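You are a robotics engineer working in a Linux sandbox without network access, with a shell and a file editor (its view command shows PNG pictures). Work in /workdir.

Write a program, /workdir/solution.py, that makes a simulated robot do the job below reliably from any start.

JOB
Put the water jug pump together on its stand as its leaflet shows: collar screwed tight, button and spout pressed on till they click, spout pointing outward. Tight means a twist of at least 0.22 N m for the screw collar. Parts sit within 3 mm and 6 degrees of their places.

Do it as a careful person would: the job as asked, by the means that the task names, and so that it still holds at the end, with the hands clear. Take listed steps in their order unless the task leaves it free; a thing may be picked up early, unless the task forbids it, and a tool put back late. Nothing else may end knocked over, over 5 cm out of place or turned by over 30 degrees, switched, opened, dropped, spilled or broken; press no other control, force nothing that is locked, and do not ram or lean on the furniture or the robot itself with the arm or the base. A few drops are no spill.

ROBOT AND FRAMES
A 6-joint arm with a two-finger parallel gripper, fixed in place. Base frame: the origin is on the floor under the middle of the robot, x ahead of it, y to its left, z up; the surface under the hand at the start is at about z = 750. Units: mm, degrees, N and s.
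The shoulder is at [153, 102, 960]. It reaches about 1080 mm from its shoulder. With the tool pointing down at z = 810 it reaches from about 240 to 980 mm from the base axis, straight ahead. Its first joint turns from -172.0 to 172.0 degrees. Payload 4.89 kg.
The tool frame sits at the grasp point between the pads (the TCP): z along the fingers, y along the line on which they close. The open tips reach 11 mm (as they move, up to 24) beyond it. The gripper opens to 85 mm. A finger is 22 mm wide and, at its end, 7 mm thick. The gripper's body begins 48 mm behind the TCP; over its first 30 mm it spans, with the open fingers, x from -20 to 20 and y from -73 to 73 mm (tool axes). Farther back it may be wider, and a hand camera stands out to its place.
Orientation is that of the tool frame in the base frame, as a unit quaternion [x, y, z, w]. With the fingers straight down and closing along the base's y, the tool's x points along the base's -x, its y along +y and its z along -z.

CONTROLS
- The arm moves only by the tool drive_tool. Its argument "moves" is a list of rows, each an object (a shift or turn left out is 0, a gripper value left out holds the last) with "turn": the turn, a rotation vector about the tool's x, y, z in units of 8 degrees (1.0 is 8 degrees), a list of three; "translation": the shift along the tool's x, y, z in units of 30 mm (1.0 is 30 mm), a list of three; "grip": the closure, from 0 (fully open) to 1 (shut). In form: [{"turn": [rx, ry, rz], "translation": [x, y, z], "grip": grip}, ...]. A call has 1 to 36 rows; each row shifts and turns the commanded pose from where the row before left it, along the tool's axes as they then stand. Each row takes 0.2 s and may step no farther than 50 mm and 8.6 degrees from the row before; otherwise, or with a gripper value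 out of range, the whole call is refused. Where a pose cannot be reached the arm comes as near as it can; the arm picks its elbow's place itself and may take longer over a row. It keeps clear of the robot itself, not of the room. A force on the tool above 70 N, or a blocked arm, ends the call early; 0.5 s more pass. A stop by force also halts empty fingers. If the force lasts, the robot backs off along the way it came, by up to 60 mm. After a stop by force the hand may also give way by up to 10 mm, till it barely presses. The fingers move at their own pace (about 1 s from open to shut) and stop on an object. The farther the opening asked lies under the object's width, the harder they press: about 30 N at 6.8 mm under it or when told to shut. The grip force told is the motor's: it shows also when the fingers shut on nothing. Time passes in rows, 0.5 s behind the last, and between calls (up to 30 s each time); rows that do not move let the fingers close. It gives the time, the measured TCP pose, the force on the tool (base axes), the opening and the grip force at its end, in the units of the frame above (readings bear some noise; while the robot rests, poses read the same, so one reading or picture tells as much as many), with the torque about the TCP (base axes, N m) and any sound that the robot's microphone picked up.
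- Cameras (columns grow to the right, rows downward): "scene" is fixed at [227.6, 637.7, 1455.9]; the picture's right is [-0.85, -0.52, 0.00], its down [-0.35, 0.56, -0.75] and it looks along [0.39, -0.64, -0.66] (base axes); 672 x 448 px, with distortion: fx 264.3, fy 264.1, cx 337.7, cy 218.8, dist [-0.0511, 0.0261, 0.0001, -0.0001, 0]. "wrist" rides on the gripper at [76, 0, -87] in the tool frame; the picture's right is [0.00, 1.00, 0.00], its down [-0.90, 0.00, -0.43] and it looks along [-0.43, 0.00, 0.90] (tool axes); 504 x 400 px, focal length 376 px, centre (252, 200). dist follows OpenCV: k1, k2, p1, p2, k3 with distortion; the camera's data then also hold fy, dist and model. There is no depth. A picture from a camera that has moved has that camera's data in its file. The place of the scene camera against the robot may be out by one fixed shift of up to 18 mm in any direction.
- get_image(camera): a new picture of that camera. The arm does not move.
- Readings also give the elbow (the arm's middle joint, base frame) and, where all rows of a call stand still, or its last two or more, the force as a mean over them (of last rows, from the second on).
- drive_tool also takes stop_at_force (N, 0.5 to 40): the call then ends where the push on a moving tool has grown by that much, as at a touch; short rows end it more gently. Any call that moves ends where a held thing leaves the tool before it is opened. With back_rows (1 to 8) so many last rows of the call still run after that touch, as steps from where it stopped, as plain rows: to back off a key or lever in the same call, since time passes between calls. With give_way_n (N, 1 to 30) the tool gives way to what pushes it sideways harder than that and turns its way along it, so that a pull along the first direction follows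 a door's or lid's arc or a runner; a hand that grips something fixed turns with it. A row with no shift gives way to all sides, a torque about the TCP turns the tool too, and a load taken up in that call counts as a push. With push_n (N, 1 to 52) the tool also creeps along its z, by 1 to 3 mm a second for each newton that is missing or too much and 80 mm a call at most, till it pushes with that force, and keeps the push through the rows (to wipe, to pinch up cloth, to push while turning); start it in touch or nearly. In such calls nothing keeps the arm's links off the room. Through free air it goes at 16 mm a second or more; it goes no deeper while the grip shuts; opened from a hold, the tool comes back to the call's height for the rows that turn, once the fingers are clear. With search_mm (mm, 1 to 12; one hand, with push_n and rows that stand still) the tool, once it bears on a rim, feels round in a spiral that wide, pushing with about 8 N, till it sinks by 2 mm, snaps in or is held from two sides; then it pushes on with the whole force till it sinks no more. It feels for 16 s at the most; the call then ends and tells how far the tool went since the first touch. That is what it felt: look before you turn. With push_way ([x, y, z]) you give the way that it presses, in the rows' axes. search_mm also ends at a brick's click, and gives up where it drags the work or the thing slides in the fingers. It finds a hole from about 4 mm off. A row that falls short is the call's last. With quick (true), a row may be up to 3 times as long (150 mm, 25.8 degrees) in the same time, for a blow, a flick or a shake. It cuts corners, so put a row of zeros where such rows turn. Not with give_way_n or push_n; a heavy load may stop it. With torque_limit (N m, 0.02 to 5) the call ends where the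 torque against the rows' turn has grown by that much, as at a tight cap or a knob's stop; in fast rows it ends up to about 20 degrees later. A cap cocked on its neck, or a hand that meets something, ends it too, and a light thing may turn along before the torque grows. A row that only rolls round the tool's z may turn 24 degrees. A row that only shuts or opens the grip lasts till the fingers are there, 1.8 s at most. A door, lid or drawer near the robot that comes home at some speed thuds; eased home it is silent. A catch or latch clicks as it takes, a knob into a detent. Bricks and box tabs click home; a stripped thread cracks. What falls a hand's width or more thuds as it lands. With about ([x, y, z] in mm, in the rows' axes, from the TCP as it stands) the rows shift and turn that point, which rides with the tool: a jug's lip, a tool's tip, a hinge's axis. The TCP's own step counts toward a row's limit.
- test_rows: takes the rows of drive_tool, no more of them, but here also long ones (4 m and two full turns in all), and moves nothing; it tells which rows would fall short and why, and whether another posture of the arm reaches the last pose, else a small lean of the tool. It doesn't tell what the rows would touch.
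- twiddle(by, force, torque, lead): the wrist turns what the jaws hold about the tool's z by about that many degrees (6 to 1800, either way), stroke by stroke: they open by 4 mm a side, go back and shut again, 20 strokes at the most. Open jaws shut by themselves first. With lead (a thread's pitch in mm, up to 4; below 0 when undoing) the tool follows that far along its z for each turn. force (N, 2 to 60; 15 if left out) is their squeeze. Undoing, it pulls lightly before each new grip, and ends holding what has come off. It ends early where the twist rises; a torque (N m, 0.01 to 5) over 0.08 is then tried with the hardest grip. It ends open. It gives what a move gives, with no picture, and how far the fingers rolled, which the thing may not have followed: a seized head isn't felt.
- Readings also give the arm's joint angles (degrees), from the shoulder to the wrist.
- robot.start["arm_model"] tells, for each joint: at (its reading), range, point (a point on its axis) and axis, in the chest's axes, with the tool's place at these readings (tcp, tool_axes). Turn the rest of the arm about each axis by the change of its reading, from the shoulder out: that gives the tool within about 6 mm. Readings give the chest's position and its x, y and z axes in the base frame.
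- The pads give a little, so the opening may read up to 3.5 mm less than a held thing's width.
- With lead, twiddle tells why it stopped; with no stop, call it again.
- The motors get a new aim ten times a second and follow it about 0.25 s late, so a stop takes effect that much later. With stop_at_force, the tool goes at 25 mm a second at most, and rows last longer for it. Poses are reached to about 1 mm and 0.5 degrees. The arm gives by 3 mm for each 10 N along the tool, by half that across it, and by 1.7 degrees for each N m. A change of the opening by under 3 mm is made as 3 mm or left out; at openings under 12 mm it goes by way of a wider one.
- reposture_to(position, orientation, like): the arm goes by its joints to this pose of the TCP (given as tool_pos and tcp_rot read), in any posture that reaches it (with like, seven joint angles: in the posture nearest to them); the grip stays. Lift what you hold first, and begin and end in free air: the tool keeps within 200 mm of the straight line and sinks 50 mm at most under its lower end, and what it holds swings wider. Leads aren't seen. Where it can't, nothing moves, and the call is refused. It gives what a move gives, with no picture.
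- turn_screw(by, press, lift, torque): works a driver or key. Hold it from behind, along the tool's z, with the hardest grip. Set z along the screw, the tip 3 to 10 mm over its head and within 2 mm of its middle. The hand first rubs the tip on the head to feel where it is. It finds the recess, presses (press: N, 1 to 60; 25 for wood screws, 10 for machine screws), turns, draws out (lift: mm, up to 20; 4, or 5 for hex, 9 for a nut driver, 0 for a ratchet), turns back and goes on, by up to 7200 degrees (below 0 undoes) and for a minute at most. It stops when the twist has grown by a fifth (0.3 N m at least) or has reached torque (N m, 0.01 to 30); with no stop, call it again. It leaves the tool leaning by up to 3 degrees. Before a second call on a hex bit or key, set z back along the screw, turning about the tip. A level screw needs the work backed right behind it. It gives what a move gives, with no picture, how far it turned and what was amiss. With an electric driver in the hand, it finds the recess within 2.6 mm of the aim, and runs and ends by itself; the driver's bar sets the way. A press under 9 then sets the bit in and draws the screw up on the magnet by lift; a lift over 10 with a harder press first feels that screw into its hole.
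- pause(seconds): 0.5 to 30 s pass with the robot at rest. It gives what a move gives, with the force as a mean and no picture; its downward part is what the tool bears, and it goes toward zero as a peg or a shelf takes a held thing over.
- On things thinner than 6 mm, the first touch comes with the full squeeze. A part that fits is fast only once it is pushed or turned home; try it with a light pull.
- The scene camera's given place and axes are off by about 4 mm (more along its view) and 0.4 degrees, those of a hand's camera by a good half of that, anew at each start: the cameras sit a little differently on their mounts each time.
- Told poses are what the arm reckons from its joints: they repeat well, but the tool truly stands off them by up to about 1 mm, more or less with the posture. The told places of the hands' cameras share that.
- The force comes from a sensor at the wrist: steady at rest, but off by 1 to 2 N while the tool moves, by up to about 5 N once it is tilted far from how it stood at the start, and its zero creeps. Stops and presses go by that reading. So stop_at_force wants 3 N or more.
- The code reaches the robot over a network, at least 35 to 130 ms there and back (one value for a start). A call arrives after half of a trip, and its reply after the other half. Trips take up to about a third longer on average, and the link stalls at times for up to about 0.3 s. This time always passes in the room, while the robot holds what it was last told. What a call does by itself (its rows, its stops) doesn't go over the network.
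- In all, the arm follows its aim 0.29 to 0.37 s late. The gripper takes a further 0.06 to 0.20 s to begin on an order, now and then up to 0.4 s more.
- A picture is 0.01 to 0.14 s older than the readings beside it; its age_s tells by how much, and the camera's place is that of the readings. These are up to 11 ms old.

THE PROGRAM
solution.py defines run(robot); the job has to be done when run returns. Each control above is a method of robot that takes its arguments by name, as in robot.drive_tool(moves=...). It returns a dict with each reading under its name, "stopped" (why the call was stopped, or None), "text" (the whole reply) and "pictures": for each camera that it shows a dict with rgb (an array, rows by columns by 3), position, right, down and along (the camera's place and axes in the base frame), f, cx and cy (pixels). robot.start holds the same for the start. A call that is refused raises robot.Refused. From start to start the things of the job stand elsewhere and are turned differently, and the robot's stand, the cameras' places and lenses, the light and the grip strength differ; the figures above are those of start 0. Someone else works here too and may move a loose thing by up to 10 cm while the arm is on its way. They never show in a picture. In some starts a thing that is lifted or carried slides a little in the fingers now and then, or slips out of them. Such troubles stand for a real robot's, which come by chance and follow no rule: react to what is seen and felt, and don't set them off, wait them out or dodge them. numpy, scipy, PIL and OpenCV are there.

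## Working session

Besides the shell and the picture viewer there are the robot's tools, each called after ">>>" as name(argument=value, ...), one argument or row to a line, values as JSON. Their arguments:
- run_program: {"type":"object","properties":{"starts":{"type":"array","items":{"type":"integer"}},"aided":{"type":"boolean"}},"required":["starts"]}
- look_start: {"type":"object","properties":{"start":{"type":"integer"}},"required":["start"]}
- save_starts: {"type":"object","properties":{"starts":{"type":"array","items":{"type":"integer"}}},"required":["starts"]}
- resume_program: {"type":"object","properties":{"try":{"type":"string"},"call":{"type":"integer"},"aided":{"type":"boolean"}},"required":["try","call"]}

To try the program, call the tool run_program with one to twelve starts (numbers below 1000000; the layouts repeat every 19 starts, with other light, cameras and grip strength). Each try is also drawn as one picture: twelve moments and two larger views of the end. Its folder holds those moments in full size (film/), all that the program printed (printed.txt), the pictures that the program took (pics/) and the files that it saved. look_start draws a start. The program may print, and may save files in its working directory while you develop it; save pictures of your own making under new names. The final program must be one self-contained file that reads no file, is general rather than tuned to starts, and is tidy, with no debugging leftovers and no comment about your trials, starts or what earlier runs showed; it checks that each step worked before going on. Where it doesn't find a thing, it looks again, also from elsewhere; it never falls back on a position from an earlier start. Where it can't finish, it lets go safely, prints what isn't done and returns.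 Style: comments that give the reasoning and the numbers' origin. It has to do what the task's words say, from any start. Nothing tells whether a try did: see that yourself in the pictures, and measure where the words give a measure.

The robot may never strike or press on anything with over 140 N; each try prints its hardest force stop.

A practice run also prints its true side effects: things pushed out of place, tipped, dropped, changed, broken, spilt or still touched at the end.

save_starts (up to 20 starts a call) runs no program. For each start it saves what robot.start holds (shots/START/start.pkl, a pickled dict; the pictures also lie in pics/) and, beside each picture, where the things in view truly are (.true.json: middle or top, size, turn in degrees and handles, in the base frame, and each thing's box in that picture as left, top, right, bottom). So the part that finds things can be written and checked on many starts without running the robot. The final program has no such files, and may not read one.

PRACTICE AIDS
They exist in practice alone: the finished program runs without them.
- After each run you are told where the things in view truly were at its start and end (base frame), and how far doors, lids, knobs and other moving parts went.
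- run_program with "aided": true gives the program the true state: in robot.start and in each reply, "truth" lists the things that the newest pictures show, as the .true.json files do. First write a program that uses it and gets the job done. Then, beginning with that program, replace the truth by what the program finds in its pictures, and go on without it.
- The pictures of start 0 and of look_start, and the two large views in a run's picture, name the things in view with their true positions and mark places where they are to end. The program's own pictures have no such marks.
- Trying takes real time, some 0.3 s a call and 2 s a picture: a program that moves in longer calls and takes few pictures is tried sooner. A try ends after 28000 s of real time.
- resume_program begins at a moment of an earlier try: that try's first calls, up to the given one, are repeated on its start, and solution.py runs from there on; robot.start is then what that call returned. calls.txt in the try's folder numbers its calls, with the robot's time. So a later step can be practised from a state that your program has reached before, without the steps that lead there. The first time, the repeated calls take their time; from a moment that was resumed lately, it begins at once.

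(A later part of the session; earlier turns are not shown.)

```bash
cd /workdir && wc -l src/*.py && cat src/i_job.py
```

```text
   80 src/a_geom.py
  151 src/b_shape.py
  107 src/c_parts.py
   67 src/d_hand.py
  283 src/e_vision.py
  199 src/f_bench.py
  241 src/g_plan.py
   67 src/h_arm.py
  545 src/i_job.py
 1740 total


# ---------------------------------------------------------------------------
# The job.
# ---------------------------------------------------------------------------
TIGHT = 0.42  # N m; about twice what is asked, as the reading scatters by 0.05
SEATED = 2.4  # a part is down if it stands less than this above its seat: the task's 3 mm less the measuring error
PUSHES = (12, 18, 24, 30, 38, 46, 52)  # N; rising to the most that the arm gives, so as to use no more than is needed


class Job:
    def __init__(self, robot):
        self.arm = Arm(robot)
        self.bench = None
        self.grip = None  # what is in the fingers
        self.screwed = False
        self.last_seen = {}  # for a part that has gone astray, a point to look at first

    # ----- getting about -----

    def check_grip(self):
        """The squeeze may fail for a moment. The part then falls, or is caught again in some other pose."""
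        arm, bench, grip = self.arm, self.bench, self.grip
        if grip and ("left the tool" in str(arm.reply["stopped"]) or not arm.squeezes or abs(arm.gap - grip.width) > 4):
            arm.drive([{}] * 5)
            if arm.squeezes:
                grip.width = arm.gap
                raise Trouble(f"the {grip.part.name} slid in the fingers")
            arm.open_to(grip.width + 3)
            self.grip, goal = None, bench.goal(grip.part)
            self.last_seen[grip.part] = np.array([*arm.tcp[:2, 3], TABLE + 30])
            if norm((arm.tcp @ grip.held - goal)[:2, 3]) < 25:  # it may have fallen into place, so look there first
                bench.seated[grip.part] = inv(bench.stand) @ goal
            raise Trouble(f"the {grip.part.name} slipped out of the fingers")

    def go(self, *path, **options):
        """A move that should meet nothing."""
        arrived = self.arm.move(*path, **{"step": 30 if self.grip else 45, **options})
        self.check_grip()
        if not arrived:
            raise Trouble(f"a move ended early ({self.arm.reply['stopped'] or 'out of reach'})")

    def feel(self, goal, step=3):
        """Goes slowly till it touches or is there; gives the distance that was left.
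        The stop comes 0.3 s late, which adds about 5 N for each mm of step."""
        self.arm.move(goal, step=step, stop_at_force=4)
        self.check_grip()
        return norm((goal - self.arm.tcp)[:3, 3])

    def travel(self, goal):
        """Up, across and down. A part is carried low, in case it slips; the empty hand clears every loose
        part. The pump is given a wide berth, since someone may shift the stand by 10 cm."""
        arm, bench = self.arm, self.bench
        terrain = bench.terrain()
        if bench.stand is not None:
            disc = grid(*[np.arange(-110, 111, 2)] * 2)
            terrain.add(disc[norm(disc) <= 110] + [*bench.stand[:2, 3], bench.crest() - 8])
        all_known = self.grip and len(bench.loose) + len(bench.seated) + 1 >= len(PARTS)
        path = route(terrain, arm.aim, goal, arm.gap, self.grip.points if self.grip else np.zeros((0, 3)),
                     TABLE + (30 if all_known else 115))
        for leg in (path[:1], path[1:], [goal]):
            if not alike(arm.aim, leg[-1], 1, 1):
                self.go(*leg)

    def look_at(self, point, distance, turn=0):
        self.travel(sight(self.bench.terrain(), self.arm.mount, point, distance, turn))
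        if not self.grip and self.arm.gap < FULL_GAP - 4:
            self.arm.open_to(FULL_GAP)
        return self.arm.look()

    def look_round(self, point, distance=190):
        """Two views of a point, 110 degrees apart; the one nearer to the hand's present turn first."""
        first = 55 if posture(self.arm.aim, lenient=True)[0][3] < 0 else -40
        return [self.look_at(point, distance, turn) for turn in (first, -first)]

    # ----- finding things -----

    def find_leaflet(self):
        """Looks round from high up until the leaflet shows, and then straight at it to make sure."""
        arm = self.arm
        bearing = outward(arm.aim[:3, 3])
        open_air = Terrain(upright(spin(EZ * bearing) @ [1100, 0, TABLE], bearing - 90), [])

        def glance(ahead, towards):
            wrist = SHOULDER + spin(EZ * bearing) @ [ahead, 0, 290]
            tcp = pose(wrist, spin(EZ * towards) @ spin(-EY * 43) @ DOWN) @ pose(EZ * HAND)
            self.go(*route(open_air, arm.aim, tcp, arm.gap, np.zeros((0, 3)), TABLE))
            return arm.look()

        for ahead, aside in [(ahead, aside) for ahead in (400, 470) for aside in (0, 45, -45, 90, -90)]:
            with suppress(Trouble):
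                view = glance(ahead, bearing + aside)
                match = find_leaflet(view)
                if match.share > 0.3:
                    second = glance(ahead, heading((match.place - view.camera)[:3, 3]) + 5)
                    match = fit(LEAFLET, [view, second], best([match, find_leaflet(second)]).place, FLAT)
                    if match.share > SURE and has_prints(second, match.place):
                        return match.place
        raise Trouble("the leaflet is not in sight")

    def survey(self, pattern=0):
        """Two rows of views over the table; each pattern looks from other places."""
        shift, turn = ((0, 0), (60, 35), (-60, -35))[pattern % 3]
        points = [(x + shift, -375 - abs(shift), 0) for x in range(-400, 401, 200)]
        points += [(x - shift, -150, 0) for x in range(380, -381, -190)]
        views = []
        for point in apply(self.bench.leaflet, points):
            try:
                views.append(self.look_at(point, 390, turn))
            except Trouble:
                self.check_grip()
        return views

    def explore(self):
        """Finds everything on the table, and where the camera truly sits on the hand."""
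        arm = self.arm
        bench = self.bench = Bench(self.find_leaflet())
        views = self.survey()
        bench.stand = bench.find_stand(views).place
        for _ in range(4):
            close = [self.look_at(bench.stand[:3, 3] + 50 * EZ, 300)]
            bench.stand = bench.find_stand(close).place
            close += [self.look_at(bench.stand[:3, 3] + 50 * EZ, 190, turn) for turn in (-65, 0, 65)]
            share, stand, mount = calibrate(close, bench.stand, arm.told_mount)
            if share > 0.6:  # four views that agree reach 0.7 or more
                break
        else:
            raise Trouble("the stand is not in sight")
        bench.stand, arm.mount = stand, mount
        for view in views:
            view.mount_at(mount)
        bench.leaflet = fit(LEAFLET, views, bench.leaflet, FLAT).place
        bench.find_boards(views)
        bench.find_parts(views)

    def find_stand(self, views, others=()):
        """Keeps track of the stand: in these views, else from higher up, else in a survey. Gives how far it has gone."""
        bench = self.bench
        with suppress(Trouble):
            return bench.follow_stand(views, others)
        view = self.look_at(bench.stand[:3, 3] + 60 * EZ, 350)
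        try:
            bench.follow_stand([view], self.load(view))
        except Trouble:
            match = bench.find_stand(self.survey())
            if match.share < SURE:
                raise
            bench.stand = match.place
        return np.inf

    def locate(self, part):
        """Finds a loose part and gives two close views of it. If it is not where it was, it is
        looked for from higher up, and then all over the table."""
        bench = self.bench
        for attempt in range(5):
            if part in bench.loose:
                middle = self.last_seen[part] = apply(bench.loose[part], part.shape.middle)
                views = self.look_round(middle)
                match = bench.turned(part, views, bench.judge(part, views, bench.loose.pop(part)))
                match = best([match, bench.find(part, views, [middle])])
                if match.share > SURE:
                    bench.loose[part] = match.place
                    del self.last_seen[part]
                    return views
            views = self.look_round(self.last_seen.pop(part), 340) if part in self.last_seen else self.survey(attempt)
            match = bench.find(part, views)
            if match.share > 0.24:  # worth a closer look
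                bench.loose[part] = match.place
        raise Trouble(f"the {part.name} is not in sight")

    # ----- taking, bringing and letting go -----

    def load(self, view):
        return [(self.grip.part.shape, view.tool @ self.grip.held)] if self.grip else []

    def take(self, part):
        """Closes the fingers on a loose part, after a last look from just above it."""
        arm, bench = self.arm, self.bench
        views = self.locate(part)
        terrain, goal = bench.terrain(part), bench.goal(part)
        _, grip, tcp, opening = grasp(part, bench.loose[part], goal, terrain)
        for _ in range(3):
            if grip is None:
                break
            arm.open_to(opening)
            self.travel(tcp @ pose(-EZ * STAND_OFF))
            view = arm.look()
            alone = bench.judge(part, [view], bench.loose[part], spread=(1, 1, 1, 2, 2, 2), reaches=(4, 2, 2))
            together = bench.judge(part, views + [view], bench.loose[part])
            if min(alone.share, together.share) < 0.8 * SURE:
                raise Trouble(f"the {part.name} is no longer where it was")
            bench.loose[part], planned = together.place, (tcp, opening)
            _, grip, tcp, opening = grasp(part, together.place, goal, terrain, near=arm.aim)
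            if grip and alike(tcp, planned[0], 10, 17):
                break
        if grip is None:
            self.drag(part)
            raise Trouble(f"the {part.name} was hemmed in")
        if abs(opening - planned[1]) > 3:
            arm.open_to(opening)
        self.go(tcp @ pose(-EZ * (STAND_OFF - 10)))
        if self.feel(tcp) > 3:
            self.go(arm.aim @ pose(-EZ * STAND_OFF), step=15)
            raise Trouble(f"the fingers met something on their way to the {part.name}")
        arm.open_to(grip.width - 8)  # the full squeeze
        if abs(arm.gap - grip.width) > 4 or not arm.squeezes:
            arm.open_to(opening)
            self.go(arm.aim @ pose(-EZ * STAND_OFF), step=15)
            raise Trouble(f"the fingers did not close on the {part.name}")
        del bench.loose[part]
        landed = (inv(arm.tcp) @ tcp)[:3, 3] * [1, 0, 1]  # along y the closing fingers have centred it
        own_turn = heading((inv(tcp @ grip.held) @ together.place)[:3, 0])
        self.grip = Grip(part, pose(landed) @ grip.held @ upright((0, 0, 0), own_turn), arm.gap)

    def lift(self):
        """Raises the part just taken. The spout leans by 2 degrees in its holder; drawn out so, it can wedge and
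        take the light board along. So it is set upright first, and a look tells whether the holder has stayed."""
        arm, holder = self.arm, HOLDERS[1][1]
        place = arm.aim @ self.grip.held
        socketed = self.grip.part is spout and tilt_of(place) < 8
        if socketed:
            nipple = pose(apply(place, 6 * EZ))
            self.go(nipple @ pose(turn=swing(place[:3, 2], EZ)) @ inv(nipple) @ arm.aim)
        start = arm.aim
        self.go(raised(start, 22), step=3 if socketed else 6)
        if socketed:
            view = arm.look()
            stayed, came = (fit(holder, [view], pose((*place[:2, 3], TABLE + up)), (1, 1, 2, 3, 3, 0.01),
                                reaches=(6, 4, 2, 2), others=self.load(view)) for up in (0, 21))
            if came.share > max(stayed.share, SURE):
                self.feel(start)
                self.release()
                raise Trouble("the spout stuck in its holder")

    def drag(self, part):
        """Draws a part 40 mm towards open table, with the shut finger tips resting on it."""
        arm, terrain = self.arm, self.bench.terrain(part)
        skin = apply(self.bench.loose[part], part.shape.skin)
        top = skin[(skin[:, 2] - 0.3 * norm((skin - skin.mean(0))[:, :2])).argmax()]  # high, and near its middle
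        shift = min((spin(EZ * turn) @ [40, 0, 0] for turn in range(0, 360, 15)),
                    key=lambda shift: sum(terrain.height(skin + share * shift, side).mean()
                                          for share, side in ((0.3, 2), (1, 8), (1, 20))))
        for lean, roll in product((0, 20, -20), (0, 45, -45, 90, -90)):
            tcp = pose(top, attitude(outward(top), lean, 0, roll)) @ pose(-EZ * tip_reach(0))
            if max(hand_lack(terrain, pose(share * shift) @ tcp, 0) for share in (0, 1)) < 0 and strain(terrain, tcp) < np.inf:
                arm.open_to(0)
                self.travel(raised(tcp, 12))
                self.feel(raised(tcp, -3), 1)
                arm.move(pose(shift) @ arm.aim, step=2, push_n=3)
                self.go(raised(arm.aim, 30), step=10)
                return

    def regard(self):
        """Measures how the held part sits in the fingers; gives the view, or None if that does not show."""
        view = self.arm.look()
        held = in_fingers(self.grip, view, self.bench.things())
        self.grip.sag = 40 * (held is None)
        if held is None:
            return None
        self.grip.held = held
        return view

    def release(self):
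        """Lets go and backs off along the fingers; gives the part's place."""
        arm, grip = self.arm, self.grip
        place, self.grip = arm.tcp @ grip.held, None
        self.bench.loose[grip.part] = place
        arm.open_to(grip.width + RELEASE)
        self.go(arm.aim @ pose(-EZ * STAND_OFF), step=12)
        return place

    def set_down(self):
        """Puts what is held on a free patch of the table, feeling its way down till the part or the hand is there."""
        tcp = parking(self.grip, self.bench, self.arm.aim)
        self.travel(raised(tcp, 35))
        self.feel(raised(tcp, hand_lack(self.bench.terrain(), tcp, self.grip.width + RELEASE)), 1.5)
        self.release()

    def line_up(self, part, high):
        """Brings the held part over its goal, either above the whole pump or just above where it enters, and measures
        there how it sits in the fingers and where the stand is. Tells whether it is in line; None if it can't be."""
        def plan():
            terrain = bench.terrain()
            way = delivery(self.grip, bench.goal(part, 0), terrain, arm.aim)
            if way:
                points = apply(way[1], self.grip.points)
                entry = max(terrain.lack(points, 4), way[2]) + 6
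                return way[1], max(entry, bench.crest() + 14 - points[:, 2].min()) if high else entry

        arm, bench = self.arm, self.bench
        before = plan()
        if before is None:
            return None
        if high:
            self.travel(raised(*before))
        elif self.feel(raised(*before)) > 2:
            return False
        view = self.regard()
        if view is None:
            return None
        if self.find_stand([view], self.load(view)) > 3:
            return False
        after = plan()
        return after and alike(before[0], after[0], 4, 4)

    def lower(self, part):
        """Goes from the part's first host straight down to its last. Where it catches on a rim,
        it tries again from points all round, 1.3 and then 2.4 mm off. Tells whether it got there."""
        arm, bench = self.arm, self.bench
        ways = [delivery(self.grip, bench.goal(part, host), bench.terrain(), arm.aim) for host in (0, -1)]
        if None in ways:
            return False
        (_, first, _), (_, tcp, lift) = ways
        top = raised(first, arm.aim[2, 3] - first[2, 3])
        end = raised(tcp, lift + 1 if lift > 1 else -8)
        self.go(top)
        for shift in [(0, 0, 0)] + [spin(EZ * turn) @ EX * off for off in (1.3, 2.4) for turn in (0, 180, 60, 240, 120, 300)]:
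            if any(shift):
                back = raised(arm.aim, 3)
                self.go(back, pose(shift) @ between(top, end, (top[2, 3] - back[2, 3]) / (top[2, 3] - end[2, 3])))
            self.feel(end, 1)
            if arm.tcp[2, 3] - tcp[2, 3] < lift + 3.5 + part.doubt:
                return lift > 1 or bool(arm.reply["stopped"])  # with nothing under it, it has missed
        return False

    def insert(self, part):
        """Brings the held part onto its goal; tells whether it could."""
        tries = 0
        for _ in range(7):
            ready = self.line_up(part, high=True) and self.line_up(part, high=False)
            if ready and self.lower(part):
                return True
            tries += bool(ready)
            if ready is None or tries == 2:
                break
            self.go(raised(self.arm.aim, 10), step=5)
        return False

    # ----- checking and driving home -----

    def inspect(self, part):
        """Looks at a part that has been put on. Gives how far it stands above its seat, or None if it is not in line."""
        bench = self.bench
        if part in bench.loose:
            turn = heading((inv(bench.stand) @ bench.loose.pop(part))[:3, 0])
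            bench.seated[part] = inv(bench.stand) @ bench.goal(part) @ upright((0, 0, 0), turn)
        for _ in range(3):
            views = self.look_round(apply(bench.stand @ part.seat, part.shape.middle))
            if self.find_stand(views) < 3:
                break
        # Little of a seated part shows, so it is taken to stand upright unless a lean fits plainly better.
        start = bench.stand @ upright(bench.seated[part][:3, 3], heading(bench.seated[part][:3, 0]))
        match = best(bench.judge(part, views, raised(start, up), spread=(2, 2, 3, 0.03, 0.03, 12), reaches=(6, 4, 2, 2))
                     for up in (0, 4, 8, 13, -4))
        leaning = bench.turned(part, views, bench.judge(part, views, match.place if match.count else start))
        if leaning.merit > (1.2 if part.shape.round else 1.05) * match.merit + 0.1:
            match = leaning
        place = inv(bench.stand) @ (match.place if match.share > SURE else start)
        aside = norm(apply(inv(part.seat) @ place, part.shape.middle * EZ)[:2])
        askew = tilt_of(place) > 7 or part is body and abs(heading(place[:3, 0])) > 6
        if match.share < SURE or askew or aside > 4.5 or place[2, 3] < part.seat[2, 3] - 4.5:
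            del bench.seated[part]
            bench.loose[part] = bench.stand @ place
            return None
        bench.seated[part] = place
        for host in {body, bellows} & set(bench.seated) - {part}:
            match = fit(host.shape, views, bench.stand @ bench.seated[host], (1, 1, 0.5, 0.5, 0.5, 2),
                        reaches=(4, 2, 2), others=bench.pump(host))
            if match.share > SURE:
                bench.seated[host] = inv(bench.stand) @ match.place
        return place[2, 3] - part.seat[2, 3]

    def reach_over(self, tcp, gap):
        """Goes with the empty hand to a pose given in the stand's frame, checking on the way that the stand has stayed."""
        arm, bench = self.arm, self.bench
        for _ in range(4):
            goal = bench.stand @ tcp
            self.travel(raised(goal, max(bench.crest() + 14 + tip_reach(0) - goal[2, 3], 14)))
            if self.find_stand([arm.look()]) < 3:
                arm.open_to(gap)
                return bench.stand @ tcp
        raise Trouble("the stand does not stay")

    def over(self, part, height, roll):
        """A pose in the stand's frame with the fingers pointing down the axis of a seated part."""
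        point = self.bench.stand @ [*apply(self.bench.seated[part], part.shape.middle * EZ)[:2], height, 1]
        turret = posture(pose(point[:3], DOWN), lenient=True)[0][0]
        return inv(self.bench.stand) @ pose(point[:3], attitude(turret, 0, 0, roll))

    def press(self, part, forces=()):
        """Sets the finger tips on a seated part and pushes; gives how far above its seat they then feel it."""
        arm = self.arm
        height = part.seat[2, 3] + part.shape.skin[:, 2].max() + tip_reach(part.straddle)
        home = self.reach_over(self.over(part, height, 0), part.straddle)
        self.go(raised(home, max(self.bench.seated[part][2, 3] - part.seat[2, 3], part.proud) + 8), step=15)
        self.feel(raised(home, -4), 1)
        if forces:
            self.push(forces)
            self.go(raised(arm.aim, 4))
            self.feel(raised(home, -4), 1)
        high = arm.tcp[2, 3] - home[2, 3]
        self.bench.seated[part][2, 3] = part.seat[2, 3] + high
        self.go(raised(arm.aim, 30), step=10)
        return high

    def push(self, forces):
        """Pushes along the fingers with one force after the other, until it clicks."""
        floor = self.arm.tcp[2, 3] - 30  # what gives way farther than that has nothing under it
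        for force in forces:
            if not self.arm.clicked and self.arm.tcp[2, 3] > floor:
                self.arm.drive([{}] * 6, push_n=force)
        self.arm.drive([{}] * 6, push_n=1)  # lets the arm spring back

    def screw(self):
        """Turns the collar down in half turns, following its thread with a light push, and then tightens it
        in small steps. The tips stay 9 mm above the collar's seat, so that the palm clears the bellows."""
        arm, bench = self.arm, self.bench
        start = self.reach_over(self.over(collar, collar.seat[2, 3] + 9 + tip_reach(58), -100), 72)
        if self.feel(start) > 3:
            self.go(raised(arm.aim, 80), step=15)
            raise Trouble("the fingers met something on their way to the collar")
        twist = 0
        for _ in range(10):  # the thread has two and a half turns
            idle = arm.torque
            arm.open_to(50)
            if not 55 < arm.gap < 62:
                break
            self.screwed = True
            if not arm.roll(180, 36, push_n=4, torque_limit=0.15):
                for _ in range(20):
                    arm.roll(1.5, 1)
                    twist = arm.torque - idle
                    if twist > TIGHT:
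                        break
            if twist > TIGHT:
                # The body has 2.5 degrees of play each way in the fork; turning back by that and by
                # what the arm has given (1.7 degrees for each N m) leaves the outlet in the middle.
                arm.roll(-2.5 - 1.7 * twist, 2)
                break
            arm.open_to(72)
            back = -posture(arm.aim, lenient=True)[0][3] - 100
            self.go(raised(arm.aim, start[2, 3] - arm.aim[2, 3]))
            arm.roll(back, int(abs(back) / 20) + 1)
            self.go(start)
        arm.open_to(72)
        self.go(raised(arm.aim, 80), step=15)
        return twist > TIGHT

    # ----- the steps -----

    @property
    def fast(self):
        """Whether the part in work may be locked to the pump, so that lifting it would lift the pump."""
        return self.screwed or self.arm.clicked

    def put_on(self, part):
        """Takes a loose part and lets it go in its place; tells whether it could."""
        if not self.grip:
            self.take(part)
            self.lift()
        if not (self.regard() and self.insert(part)):
            self.set_down()
            return False
        if part is spout:
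            self.push_spout()
        self.release()
        return True

    def push_spout(self):
        """Pushes the spout home if it points outward and is held straight above its shoulder, on which the tips bear."""
        held = self.grip.held
        outward_to = heading((inv(self.bench.stand) @ self.arm.tcp @ held)[:3, 0])
        if abs(outward_to) < 4 and held[2, 2] < -0.96 and norm(held[:2, 3]) < 12 and held[2, 3] > tip_reach(0) + 27:
            self.push(PUSHES)

    def correct_spout(self):
        """Takes the spout where it stands in the outlet, turns it outward as far as this grip allows, and pushes it home."""
        arm, bench = self.arm, self.bench
        bench.loose[spout] = bench.stand @ bench.seated.pop(spout)
        self.take(spout)
        place = arm.aim @ self.grip.held
        terrain, turned = bench.terrain(), pose(place[:3, 3], bench.stand[:3, :3])
        count = int(norm(turn_of(inv(place) @ turned)) / 4) + 1
        path = (between(place, turned, (k + 1) / count) @ inv(self.grip.held) for k in range(count))
        self.go(*takewhile(lambda tcp: hand_lack(terrain, tcp, arm.gap + RELEASE) <= 0 and posture(tcp), path))
        self.push_spout()
        self.release()
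        self.inspect(spout)

    def fit(self, part):
        """One try at a step of the leaflet, from whatever state the last one left; tells whether it is done."""
        arm, bench = self.arm, self.bench
        if self.fast and self.grip:
            self.release()
        if not (self.fast or part in bench.seated or self.put_on(part)):
            return False
        high = self.inspect(part)
        if high is None:
            return False
        if part is collar:
            return self.screw() and self.press(collar) < SEATED
        if part is button:
            high = self.press(button, PUSHES)
        elif part is spout:
            if not arm.clicked or abs(heading(bench.seated[spout][:3, 0])) > 2.5:
                self.correct_spout()
                return False
        elif part is spring:
            high -= part.doubt
        elif high > SEATED:
            high = self.press(part, (10,))
        if high < SEATED and (arm.clicked or not part.proud):
            return True
        if not self.fast:
            bench.loose[part] = bench.stand @ bench.seated.pop(part)
        return False

    def step(self, part):
        self.screwed = self.arm.clicked = False
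        return self.retry(lambda: self.fit(part), 10)

    def retry(self, step, tries):
        for _ in range(tries):
            try:
                if step() is not False:
                    return True
            except (Trouble, self.arm.robot.Refused) as trouble:
                print("Trying again:", trouble)
        return False

    def leave(self):
        """Puts down what is still held and takes the hand well away from the pump."""
        if self.grip:
            self.retry(self.release if self.fast else self.set_down, 2)
        if self.bench and self.bench.stand is not None:
            self.retry(lambda: self.travel(sight(self.bench.terrain(), self.arm.mount, self.bench.stand[:3, 3], 480, 0)), 2)


def run(robot):
    job, left = Job(robot), list(PARTS)
    if job.retry(job.explore, 3):
        while left and job.step(left[0]):
            left.pop(0)
    job.leave()
    print("Not done: " + ", ".join(part.name for part in left) if left else "The pump is together.")
```

```bash
cd /workdir && cat src/f_bench.py src/e_vision.py
```

```text
# ---------------------------------------------------------------------------
# What is known of the things on the table.
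# ---------------------------------------------------------------------------
SURE = 0.36  # share of the outline from which a thing counts as seen; see Match


class Trouble(Exception):
    """A step did not go as planned; the job looks again and tries anew."""


class Terrain:
    """The heights of things over the table, in 2 mm cells of the leaflet's frame."""
    CORNER, SIZE = np.array([-800, -950]), (800, 600)

    def __init__(self, leaflet, things):
        self.back, self.maps = inv(leaflet), {}
        self.tops = np.full(self.SIZE, TABLE, np.float32)
        for shape, place in things:
            self.add(apply(place, shape.skin))

    def add(self, points):
        np.maximum.at(self.tops, self.cells(points), points[:, 2])

    def cells(self, points):
        xy = (points @ self.back[:2, :3].T + self.back[:2, 3] - self.CORNER) / 2
        return tuple(np.clip(xy[..., k], 0, self.SIZE[k] - 1).astype(int) for k in (0, 1))

    def height(self, points, side=2):
        """The highest thing within side mm of each point."""
        if side not in self.maps:
            tops = cv2.dilate(self.tops, cv2.getStructuringElement(cv2.MORPH_ELLIPSE, (side + 1,) * 2))
            # A wall stands 115 mm or more behind the leaflet's middle, and another 600 mm to its right.
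            tops[:, (100 - self.CORNER[1]) // 2:] = tops[(570 - self.CORNER[0]) // 2:] = np.inf
            self.maps[side] = tops
        return self.maps[side][self.cells(points)]

    def lack(self, points, side=2):
        """How far these points have to go up to be clear; below 0 they are clear by that much."""
        return float((self.height(points, side) - points[:, 2]).max())


def has_prints(view, leaflet):
    """Whether the dark pictures show: along most of their borders it is far darker inside than outside."""
    rims = [(corners[1:].mean(0), np.r_[corners[1:], (corners[1:] + corners[:-1]) / 2]) for corners in PRINTS]
    inner, outer = (view.pixels(apply(inv(view.camera) @ leaflet,
                                      np.concatenate([middle + scale * (rim - middle) for middle, rim in rims])))
                    for scale in (0.75, 1.2))
    darker = view.image[view.cells(inner)].sum(1) < 0.65 * view.image[view.cells(outer)].sum(1)
    darker = darker[view.shows(inner) & view.shows(outer)]
    return len(darker) >= 6 and darker.mean() > 0.6


def find_leaflet(view):
    """Searches 340 to 960 mm ahead of the camera; the leaflet faces the robot to within 36 degrees."""
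    points = [view.camera[:3, 3] * [1, 1, 0] + spin(EZ * (heading(view.camera[:3, 2]) + aside)) @ [ahead, 0, TABLE]
              for ahead in (450, 650, 850) for aside in (-24, -8, 8, 24)]
    starts = [upright(p, outward(p) - 90 + yaw) for p in points for yaw in range(-36, 37, 6)]
    return best(match for match in search(LEAFLET, [view], starts, 112, 14)
                if tint(LEAFLET, [view], match.place, GREY) > 0.7 and has_prints(view, match.place))


def flipped(part, place):
    """The same place for a part that may go in either way up, with its ends changed over."""
    return place @ pose(2 * part.shape.middle * EZ, spin(EX * 180))


class Bench:
    def __init__(self, leaflet):
        self.leaflet = leaflet
        self.boards, self.holders = [], []  # (shape, pose) each
        self.stand = None
        self.seated = {}                    # part: pose in the stand's frame
        self.loose = {}                     # part: pose in the base frame

    def pump(self, but=None):
        return [(part.shape, self.stand @ place) for part, place in self.seated.items() if part is not but]

    def plates(self):
        return self.boards + ([] if self.stand is None else [(STAND, self.stand)])

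    def things(self, but=None):
        return ([(LEAFLET, self.leaflet)] + self.plates() + self.holders + self.pump(but)
                + [(part.shape, place) for part, place in self.loose.items() if part is not but])

    def terrain(self, but=None):
        return Terrain(self.leaflet, self.things(but))

    def crest(self):
        """The height of the pump's top, as far as it is built."""
        return max(apply(place, shape.skin)[:, 2].max() for shape, place in self.pump() + [(STAND, self.stand)])

    def screens(self, point, but=None):
        """The things near enough to hide something at this point."""
        return [(shape, place) for shape, place in self.things(but)
                if norm(apply(place, shape.middle) - point) < shape.radius + 110]

    def goal(self, part, host=-1):
        """Where a part comes to rest, upright and in line with the top of one of its hosts."""
        place = raised(part.seat, part.proud)
        if part.hosts:
            host = part.hosts[host]
            mouth = [*part.seat[:2, 3], 40 if host is body else host.shape.bounds[1, 2]]
            place[:2, 3] = apply(self.seated[host], mouth)[:2]
        return self.stand @ place

    def follow_stand(self, views, others=()):
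        """Measures the stand anew, with a search if it is no longer where it was. Gives how far it has gone."""
        others = self.pump() + list(others)
        match = fit(STAND, views, self.stand, FLAT, reaches=(5, 3, 2, 2), others=others)
        if match.share < 0.5:
            starts = [self.stand @ upright((0, 0, 0), yaw) for yaw in range(-30, 31, 5)]
            for near in search(STAND, views, starts, 120, 6, others[len(self.seated):], keep=3):
                pump = [(part.shape, near.place @ place) for part, place in self.seated.items()]
                match = best([match, fit(STAND, views, near.place, FLAT, others=pump + others[len(pump):])])
        if match.share < SURE:
            raise Trouble("the stand is not in sight")
        gone = norm(apply(match.place, grid((-50, 50), (0,))) - apply(self.stand, grid((-50, 50), (0,)))).max()
        self.stand = match.place
        return gone

    def tiles(self, xs, ys, yaws):
        return [self.leaflet @ upright(point, yaw) for point in grid(xs, ys) for yaw in yaws]

    def find_stand(self, views, others=()):
        """Searches the table in front of the leaflet. The plate looks the same half a turn round, so each find
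        is tried both ways; its height is left free, to take up what the camera's place is off."""
        tiles = self.tiles((-300, -100, 100, 300), (-430, -230), np.arange(0, 180, 7.5))
        middle = pose(STAND.middle)
        found = best(fit(STAND, facing(views, place[:3, 3], STAND.radius), place @ middle @ upright((0, 0, 0), yaw) @ inv(middle),
                         (8, 8, 5, 0.01, 0.01, 5), reaches=(14, 8, 5, 3, 2, 2), others=others)
                     for _, place in scans(STAND, views, tiles, 100, 8)[:4] for yaw in (0, 180))
        found.place[2, 3] = TABLE
        return found

    def find_boards(self, views):
        self.boards, self.holders = [], []
        tiles = self.tiles(range(-400, 401, 200), (-430, -230), np.arange(0, 90, 7.5))
        others = self.things()
        for match in search(BOARD, views, tiles, 100, 8, others, keep=10):
            if len(self.boards) == 2 or match.share < SURE or any(norm(match.place[:2, 3] - place[:2, 3]) < 150 for _, place in self.plates()):
                continue
            self.boards.append((BOARD, match.place))
            holder, shape = max(((fit(shape, views, match.place @ upright((0, 0, 0), yaw) @ pose(at),
                                      (2, 2, 0.01, 0.01, 0.01, 0.01), reaches=(4, 2, 2)), shape)
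                                 for at, shape in HOLDERS for yaw in (0, 90, 180, 270)), key=lambda pair: pair[0].merit)
            self.holders.append((shape, holder.place))

    def find(self, part, views, points=None):
        """Looks for a part, lying any way, round the given points or else anywhere on the table."""
        shape = part.shape
        if points is None:
            everywhere = apply(self.leaflet, grid(range(-570, 571, 6), range(-760, 100, 6), (15, 45)))
            points = [place[:3, 3] + 55 * EZ for _, place in self.holders if part is spout]
            points += spots(views, part.colour, everywhere, self.things(part), 24 if part.colour == GREY else 4)
        beds = Terrain(self.leaflet, self.plates() + self.pump())
        reach = 4 * round((0.55 * shape.radius + 8) / 4)
        found, top = Match(), 0.2
        for point in points:
            starts = [pose(point, rest) @ pose(-shape.middle) for rest in part.rests]
            for score, place in scans(shape, views, starts, reach, 4, lambda p: beds.tops[beds.cells(p)])[:6]:
                match = self.judge(part, views, place) if score > 0.8 * top else Match()
                if match.count and (part not in (riser, spout) or clutter(shape, views, match.place) < 0.8 * match.share):
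                    found, top = best([found, match]), max(top, score)
            if found.share > 0.5 and top > 0.3:
                break
        return self.turned(part, views, found)

    def turned(self, part, views, match):
        """The bulk of some parts fits in any turn about their axis, so these are tried all round."""
        step = {spring: 90, body: 18, spout: 24}.get(part, 360) if match.share > 0.15 else 360
        return best([match] + [self.judge(part, views, match.place @ upright((0, 0, 0), turn))
                               for turn in range(step, 360, step)])

    def judge(self, part, views, start, **options):
        """Fits a loose part; no match if it has the wrong colour or lies in something else."""
        middle = apply(start, part.shape.middle)
        others = self.screens(middle, part)
        views = facing(views, middle, part.shape.radius)
        match = fit(part.shape, views, start, others=others, **options)
        skin = apply(match.place, part.shape.skin[::4])
        # A flat foot may seem sunk into what it stands on, so the part counts as in something only if it is so 3 mm higher too.
        inside = max([min(shape.holds(apply(inv(place), skin + up * EZ)).mean() for up in (0, 3))
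                      for shape, place in others] + [0])
        if inside > 0.15 or skin[:, 2].min() < TABLE - 5 or tint(part.shape, views, match.place, part.colour, others) < 0.5:
            return Match()
        if part.reversible and tilt_of(match.place) > 90:
            match.place = flipped(part, match.place)
        return match

    def find_parts(self, views):
        """Large and coloured parts first, since what is found is struck out for the rest."""
        self.loose = {}
        for part in (body, collar, bung, button, ring, spout, bellows, spring, riser):
            if part not in self.seated:
                match = self.find(part, views)
                if match.share > SURE:
                    self.loose[part] = match.place


# ---------------------------------------------------------------------------
# Seeing: shapes are fitted to the edges in pictures of the hand camera.
# ---------------------------------------------------------------------------
def camera_of(picture):
    axes = np.array([picture[k] for k in ("right", "down", "along")]).T
    return pose(picture["position"], Rotation.from_matrix(axes).as_matrix())


def likeness(pixels, colour):
    """How well each pixel has this hue; 13 degrees in colour space cover the cameras' casts."""
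    cosine = np.minimum(unit(pixels + 4) @ unit(np.array(colour, np.float32)), 1)
    return np.exp(-(np.degrees(np.arccos(cosine)) / 13) ** 4)


class View:
    """One picture with its camera, its colour slopes and the pixels that the fingers leave clear."""

    def __init__(self, picture, gap, told_mount, mount):
        self.rgb, self.f, self.gap = picture["rgb"], picture["f"], gap
        self.centre = np.array([picture["cx"], picture["cy"]]) - 0.5  # pixel middles lie at whole numbers
        self.tool = camera_of(picture) @ inv(told_mount)
        self.image = cv2.GaussianBlur(self.rgb.astype(np.float32), (0, 0), 0.7)
        self.image *= 128 / np.percentile(self.image, 60)
        self.slope = [cv2.Sobel(self.image, -1, 1 - k, k, scale=1 / 8) for k in (0, 1)]
        # The median slope is that of the grain; an edge counts half when it is 3 times as steep.
        self.faint = max(3 * float(np.median(norm(self.slope[0]))), 2.5)
        self.mount_at(mount)

    def mount_at(self, mount):
        """Takes the camera to sit at this pose in the tool frame."""
        self.camera = self.tool @ mount
        self.clear = np.zeros(self.rgb.shape[:2], np.uint8)
        self.clear[2:-2, 2:-2] = 1
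        for low, high, _ in list(zip(*hand_boxes(self.gap)))[:10]:
            self.paint(self.clear, apply(inv(mount), grid(*zip(low - 0.7, high + 0.7))))
        self.responses = {}

    def paint(self, mask, points):
        """Zeroes the convex patch that these points (camera's frame) cover."""
        uv = np.clip(self.pixels(points[points[:, 2] > 5]), -3000, 3000)
        if len(uv) > 2:
            cv2.fillConvexPoly(mask, cv2.convexHull(np.round(uv).astype(np.int32)), 0)

    def pixels(self, points):
        """Pixels of points given in the camera's frame."""
        return self.centre + self.f * points[..., :2] / np.maximum(points[..., 2:], 1.0)

    def cells(self, uv):
        """Rows and columns; what lies outside the picture goes to its border, which is never clear."""
        return (np.clip(uv[..., 1] + 0.5, 0, self.clear.shape[0] - 1).astype(int),
                np.clip(uv[..., 0] + 0.5, 0, self.clear.shape[1] - 1).astype(int))

    def shows(self, uv):
        return self.clear[self.cells(uv)] > 0

    def hidden(self, points, others):
        """Which points (base frame) lie behind one of the other things."""
        hidden = np.zeros(len(points), bool)
        for other, where in others:
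            hidden[~hidden] = other.hides(apply(inv(where), points[~hidden]), apply(inv(where), self.camera[:3, 3]))
        return hidden

    def edges(self, shape, place, others=()):
        """The visible outline of a shape at a place in the camera's frame: points, pixels, normals."""
        points, tangents = shape.outline(inv(place)[:3, 3])
        points, tangents = apply(place, points), tangents @ place[:3, :3].T
        uv = self.pixels(points)
        run = self.pixels(points + 0.1 * tangents) - uv
        keep = self.shows(uv) & (norm(run) > 0.03 * self.f / points[:, 2])  # not seen end on
        keep[keep] = ~self.hidden(apply(self.camera, points[keep]), others)
        return points[keep], uv[keep], unit(run[keep])[:, ::-1] * [1, -1]

    def across(self, uv, normals, offsets, thin):
        """How much of an edge (thin: of a bright line) lies at each offset along each normal."""
        nx, ny = normals[:, 0, None, None], normals[:, 1, None, None]

        def slopes(shifts):
            at = (uv[:, None, None] + shifts[:, None, None] * normals[:, None, None]
                  + np.array([-1.5, 0, 1.5])[:, None] * (normals[:, ::-1] * [-1, 1])[:, None, None])
            at = at.astype(np.float32).reshape(len(uv), -1, 2)
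            return np.array([cv2.remap(s, at, None, cv2.INTER_LINEAR).reshape(len(uv), -1, 3, 3).mean(2)
                             for s in self.slope])
        gx, gy = (slopes(offsets - 1) - slopes(offsets + 1)) / 2 if thin else slopes(offsets)
        strength = (gx * nx + gy * ny).sum(-1) / np.sqrt(3) if thin else norm(gx * nx + gy * ny)
        return np.maximum(strength - norm(gx * ny - gy * nx), 0)

    def match(self, uv, normals, reach, thin):
        """For each outline pixel the offset to the likeliest edge nearby, and how clear that is (0 to 1)."""
        offsets = np.arange(-reach - 1, reach + 1.01, 0.5)
        g = self.across(uv, normals, offsets, thin)
        before, mid, after = g[:, :-2], g[:, 1:-1], g[:, 2:]
        clarity = mid ** 2 / (mid ** 2 + self.faint ** 2) * ((mid >= before) & (mid > after))
        merit = clarity * mid ** 0.25 * np.exp(-(offsets[1:-1] / reach) ** 2 * 1.5)
        pick = np.arange(len(uv)), merit.argmax(1)
        bend = np.minimum(before[pick] - 2 * mid[pick] + after[pick], -1e-6)
        return offsets[1:-1][pick[1]] + np.clip(0.25 * (before - after)[pick] / bend, -0.3, 0.3), clarity[pick]

    @cached_property
    def grain(self):
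        """For each pixel how clear an edge runs through it, and twice the angle of its normal (radians)."""
        gx, gy = self.slope
        stretch, shear = (gx * gx - gy * gy).sum(2), 2 * (gx * gy).sum(2)
        power = np.hypot(stretch, shear)
        return power / (power + self.faint ** 2), np.arctan2(shear, stretch)

    def response(self, slack):
        """For eight directions, in percent: does an edge within slack pixels run this way rather than any way?"""
        if slack not in self.responses:
            clarity, double = self.grain
            disc = cv2.getStructuringElement(cv2.MORPH_ELLIPSE, (2 * slack + 1,) * 2)
            maps = np.array([cv2.dilate(clarity * np.maximum(np.cos(double - k * np.pi / 4), 0) ** 2, disc)
                             for k in range(8)], np.float32)
            self.responses[slack] = (100 * (maps - 0.7 * maps.mean(0)) * self.clear).astype(np.int8)
        return self.responses[slack]

    def cue(self, colour, free):
        """Where a thing may be: its colour or, for a colourless one, edges that run more than one way."""
        if colour != GREY:
            return cv2.GaussianBlur(likeness(self.image, colour) * free, (0, 0), 10)
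        clarity, double = self.grain
        weight = clarity ** 2 * free * cv2.erode(likeness(self.image, GREY), np.ones((5, 5)))
        total, stretch, shear = (cv2.GaussianBlur(weight * m, (0, 0), 12) for m in (1, np.cos(double), np.sin(double)))
        return total - 0.8 * np.hypot(stretch, shear)


def adjust(shape, views, place, spread, reaches=(8, 5, 3, 2, 2), others=()):
    """Least squares on the edges. place(x, view) is the shape's pose in that view's camera; x starts at 0
    with the given spread. Returns x, the share of the outline that lies on edges, and its count of points."""
    spread = np.array(spread, float)
    x = np.zeros(len(spread))
    for reach in reaches:
        rows, misses, clarity, rough = [], [], [], []
        for view in views:
            now = place(x, view)
            points, uv, normals = view.edges(shape, now, others)
            if len(uv) < 8:
                continue
            own = apply(inv(now), points)
            rows.append(np.array([((view.pixels(apply(place(x + d, view), own)) - uv) * normals).sum(1) / 0.01
                                  for d in 0.01 * np.eye(len(x))]).T)
            rough.append(shape.rough * view.f / points[:, 2])
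            miss, clear = view.match(uv, normals, reach + round(rough[-1].mean()), shape.thin)
            misses.append(miss)
            clarity.append(clear)
        if not rows:
            return x, 0.0, 0
        rows, misses, clarity, rough = map(np.concatenate, (rows, misses, clarity, rough))
        step, scatter = np.zeros(len(x)), np.hypot(0.3 * reach, rough)
        for _ in range(5):
            # Neighbouring points err together, hence the factor 0.25 against the spread.
            weight = 0.25 * clarity / (scatter ** 2 + (misses - rows @ step) ** 2)
            step = np.linalg.solve(rows.T * weight @ rows + np.diag(spread ** -2.0),
                                   rows.T @ (weight * misses) - x / spread ** 2)
        x = x + step
    return x, float(np.mean(clarity * np.exp(-((misses - rows @ step) / np.hypot(1.2, rough)) ** 2))), len(misses)


class Match:
    """A pose, and the share of the outline that lies on edges there. A thing that is there reaches
    0.5 to 0.9, one that is not about 0.15. Of two matches, the one with more outline weighs more."""

    def __init__(self, place=None, share=0.0, count=0):
        self.place, self.share, self.count = place, share, count
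        self.merit = (share - 0.15) * count ** 0.3 if count else -1.0


def best(matches):
    return max(matches, key=lambda match: match.merit, default=Match())


FREE = (6, 6, 6, 12, 12, 12)           # spreads of a fit: shifts along, then turns about, the thing's own axes
FLAT = (8, 8, 0.01, 0.01, 0.01, 5)     # a thing that stands flat on the table


def fit(shape, views, start, spread=FREE, **options):
    """The pose near start in which the shape fits the views best."""
    def nudged(x):
        return start @ pose(shape.middle + x[:3], spin(x[3:])) @ pose(-shape.middle)
    x, share, count = adjust(shape, views, lambda x, view: inv(view.camera) @ nudged(x), spread, **options)
    return Match(nudged(x), share, count)


def scan(shape, views, start, shifts, slack):
    """Tries the shape at start plus each of the shifts (base frame); gives the best score and its pose."""
    total, count = np.zeros(len(shifts)), np.zeros(len(shifts))
    for view in views:
        place = inv(view.camera) @ start
        points, tangents = shape.sketch(inv(place)[:3, 3])
        points = apply(place, points)
        run = view.pixels(points + tangents @ place[:3, :3].T) - view.pixels(points)
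        way = np.round(np.arctan2(-run[:, 0], run[:, 1]) * 8 / np.pi).astype(int) % 8
        cells = view.cells(view.pixels(points + (shifts @ view.camera[:3, :3])[:, None]))
        total += view.response(slack)[(way, *cells)].mean(1) / 100
        count += view.clear[cells].mean(1)
    score = total / (count + 0.4)  # a glimpse of a corner must not win
    return score.max(), pose(shifts[score.argmax()]) @ start


def facing(views, point, radius):
    """The views in which something of a ball round the point can show."""
    def faces(view):
        p = apply(inv(view.camera), point)
        return p[2] > 30 and np.all(np.abs(p[:2]) < view.centre / view.f * p[2] + 0.7 * radius)
    return [view for view in views if faces(view)]


def scans(shape, views, starts, reach, step, ground=None):
    """Scans a square round each start pose; gives scores and poses, the best first.
    With ground, a function of points, each trial pose is set down on what lies under it."""
    square = grid(*[np.arange(-reach, reach + 0.1, step)] * 2)
    finds = []
    for start in starts:
        shifts = square
        if ground:
            skin = apply(start, shape.skin[::3])
            foot = skin[skin[:, 2] < skin[:, 2].min() + 1].mean(0)
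            shifts = square + np.outer(ground(foot + square) - foot[2], EZ)
        seen = facing(views, apply(start, shape.middle), shape.radius + reach)
        finds.append(scan(shape, seen, start, shifts, max(1, round(step / 3))))
    return sorted(finds, key=lambda find: -find[0])


def search(shape, views, starts, reach, step, others=(), keep=5):
    """For a large thing that stands flat: fits the most promising finds of a scan and gives them, the best first."""
    matches = [fit(shape, facing(views, apply(place, shape.middle), shape.radius), place, FLAT,
                   reaches=(step + 4, 8, 5, 3, 2, 2), others=others)
               for _, place in scans(shape, views, starts, reach, step)[:keep]]
    return sorted(matches, key=lambda match: -match.merit)


def tint(shape, views, place, colour, others=()):
    """The share of a shape's picture that has the colour."""
    points, values = apply(place, shape.skin[::1 + len(shape.skin) // 150]), [np.zeros(1)]
    for view in facing(views, apply(place, shape.middle), shape.radius):
        uv = view.pixels(apply(inv(view.camera), points))
        values.append(likeness(view.image[view.cells(uv[view.shows(uv) & ~view.hidden(points, others)])], colour))
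    return float(np.concatenate(values).mean())


def clutter(shape, views, place):
    """How much of an edge there is 5 pixels to either side of the outline. Among the turns of the coil any outline
    finds edges, but as many beside it; beside a plain part that is truly there, it is under 0.6 of the share."""
    values = [np.zeros(1)]
    for view in views:
        _, uv, normals = view.edges(shape, inv(view.camera) @ place)
        values += [view.match(uv + side * normals, normals, 1, False)[1] for side in (-5, 5) if len(uv)]
    return float(np.concatenate(values).mean())


def spots(views, colour, points, others, count):
    """Those of the points where the views agree best that there is something which is not known yet."""
    total, seen = np.zeros(len(points)), np.zeros(len(points))
    for view in views:
        free = view.clear.copy()
        for other, where in others:
            place = inv(view.camera) @ where
            if other in (STAND, BOARD):  # a part may lie on these, so only their edges are struck out
                free[view.cells(view.edges(other, place)[1])] = 0
            else:
                view.paint(free, apply(place, other.skin[::5]))
        free = cv2.erode(free, np.ones((9, 9), np.uint8))
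        cells = view.cells(view.pixels(apply(inv(view.camera), points)))
        total += np.sqrt(np.maximum(view.cue(colour, free), 0))[cells] * free[cells]
        seen += free[cells]
    score, found = total / (seen + 0.5), []
    while len(found) < count and score.max() > 0.05:
        found.append(points[score.argmax()])
        score[norm((points - found[-1])[:, :2]) < 36] = 0
    return found


def calibrate(views, stand, mount):
    """Fits the stand and the camera's pose on the hand together, in views that turn round the stand.
    The camera may be 8 mm off along the fingers, too far for one fit, so it starts from three depths."""
    def fitted(stand, mount):
        def seats(x):
            return stand @ upright(x[:3], x[3]), mount @ pose(x[4:7], spin(x[7:]))
        x, share, _ = adjust(STAND, views, lambda x, view: inv(view.tool @ seats(x)[1]) @ seats(x)[0],
                             (4, 4, 0.3, 3, 3, 3, 3, 0.3, 0.3, 0.3), reaches=(14, 8, 5, 3, 2, 2))
        return (share, *seats(x))
    return max((fitted(stand, raised(mount, depth)) for depth in (-6, 0, 6)), key=lambda result: result[0])
```

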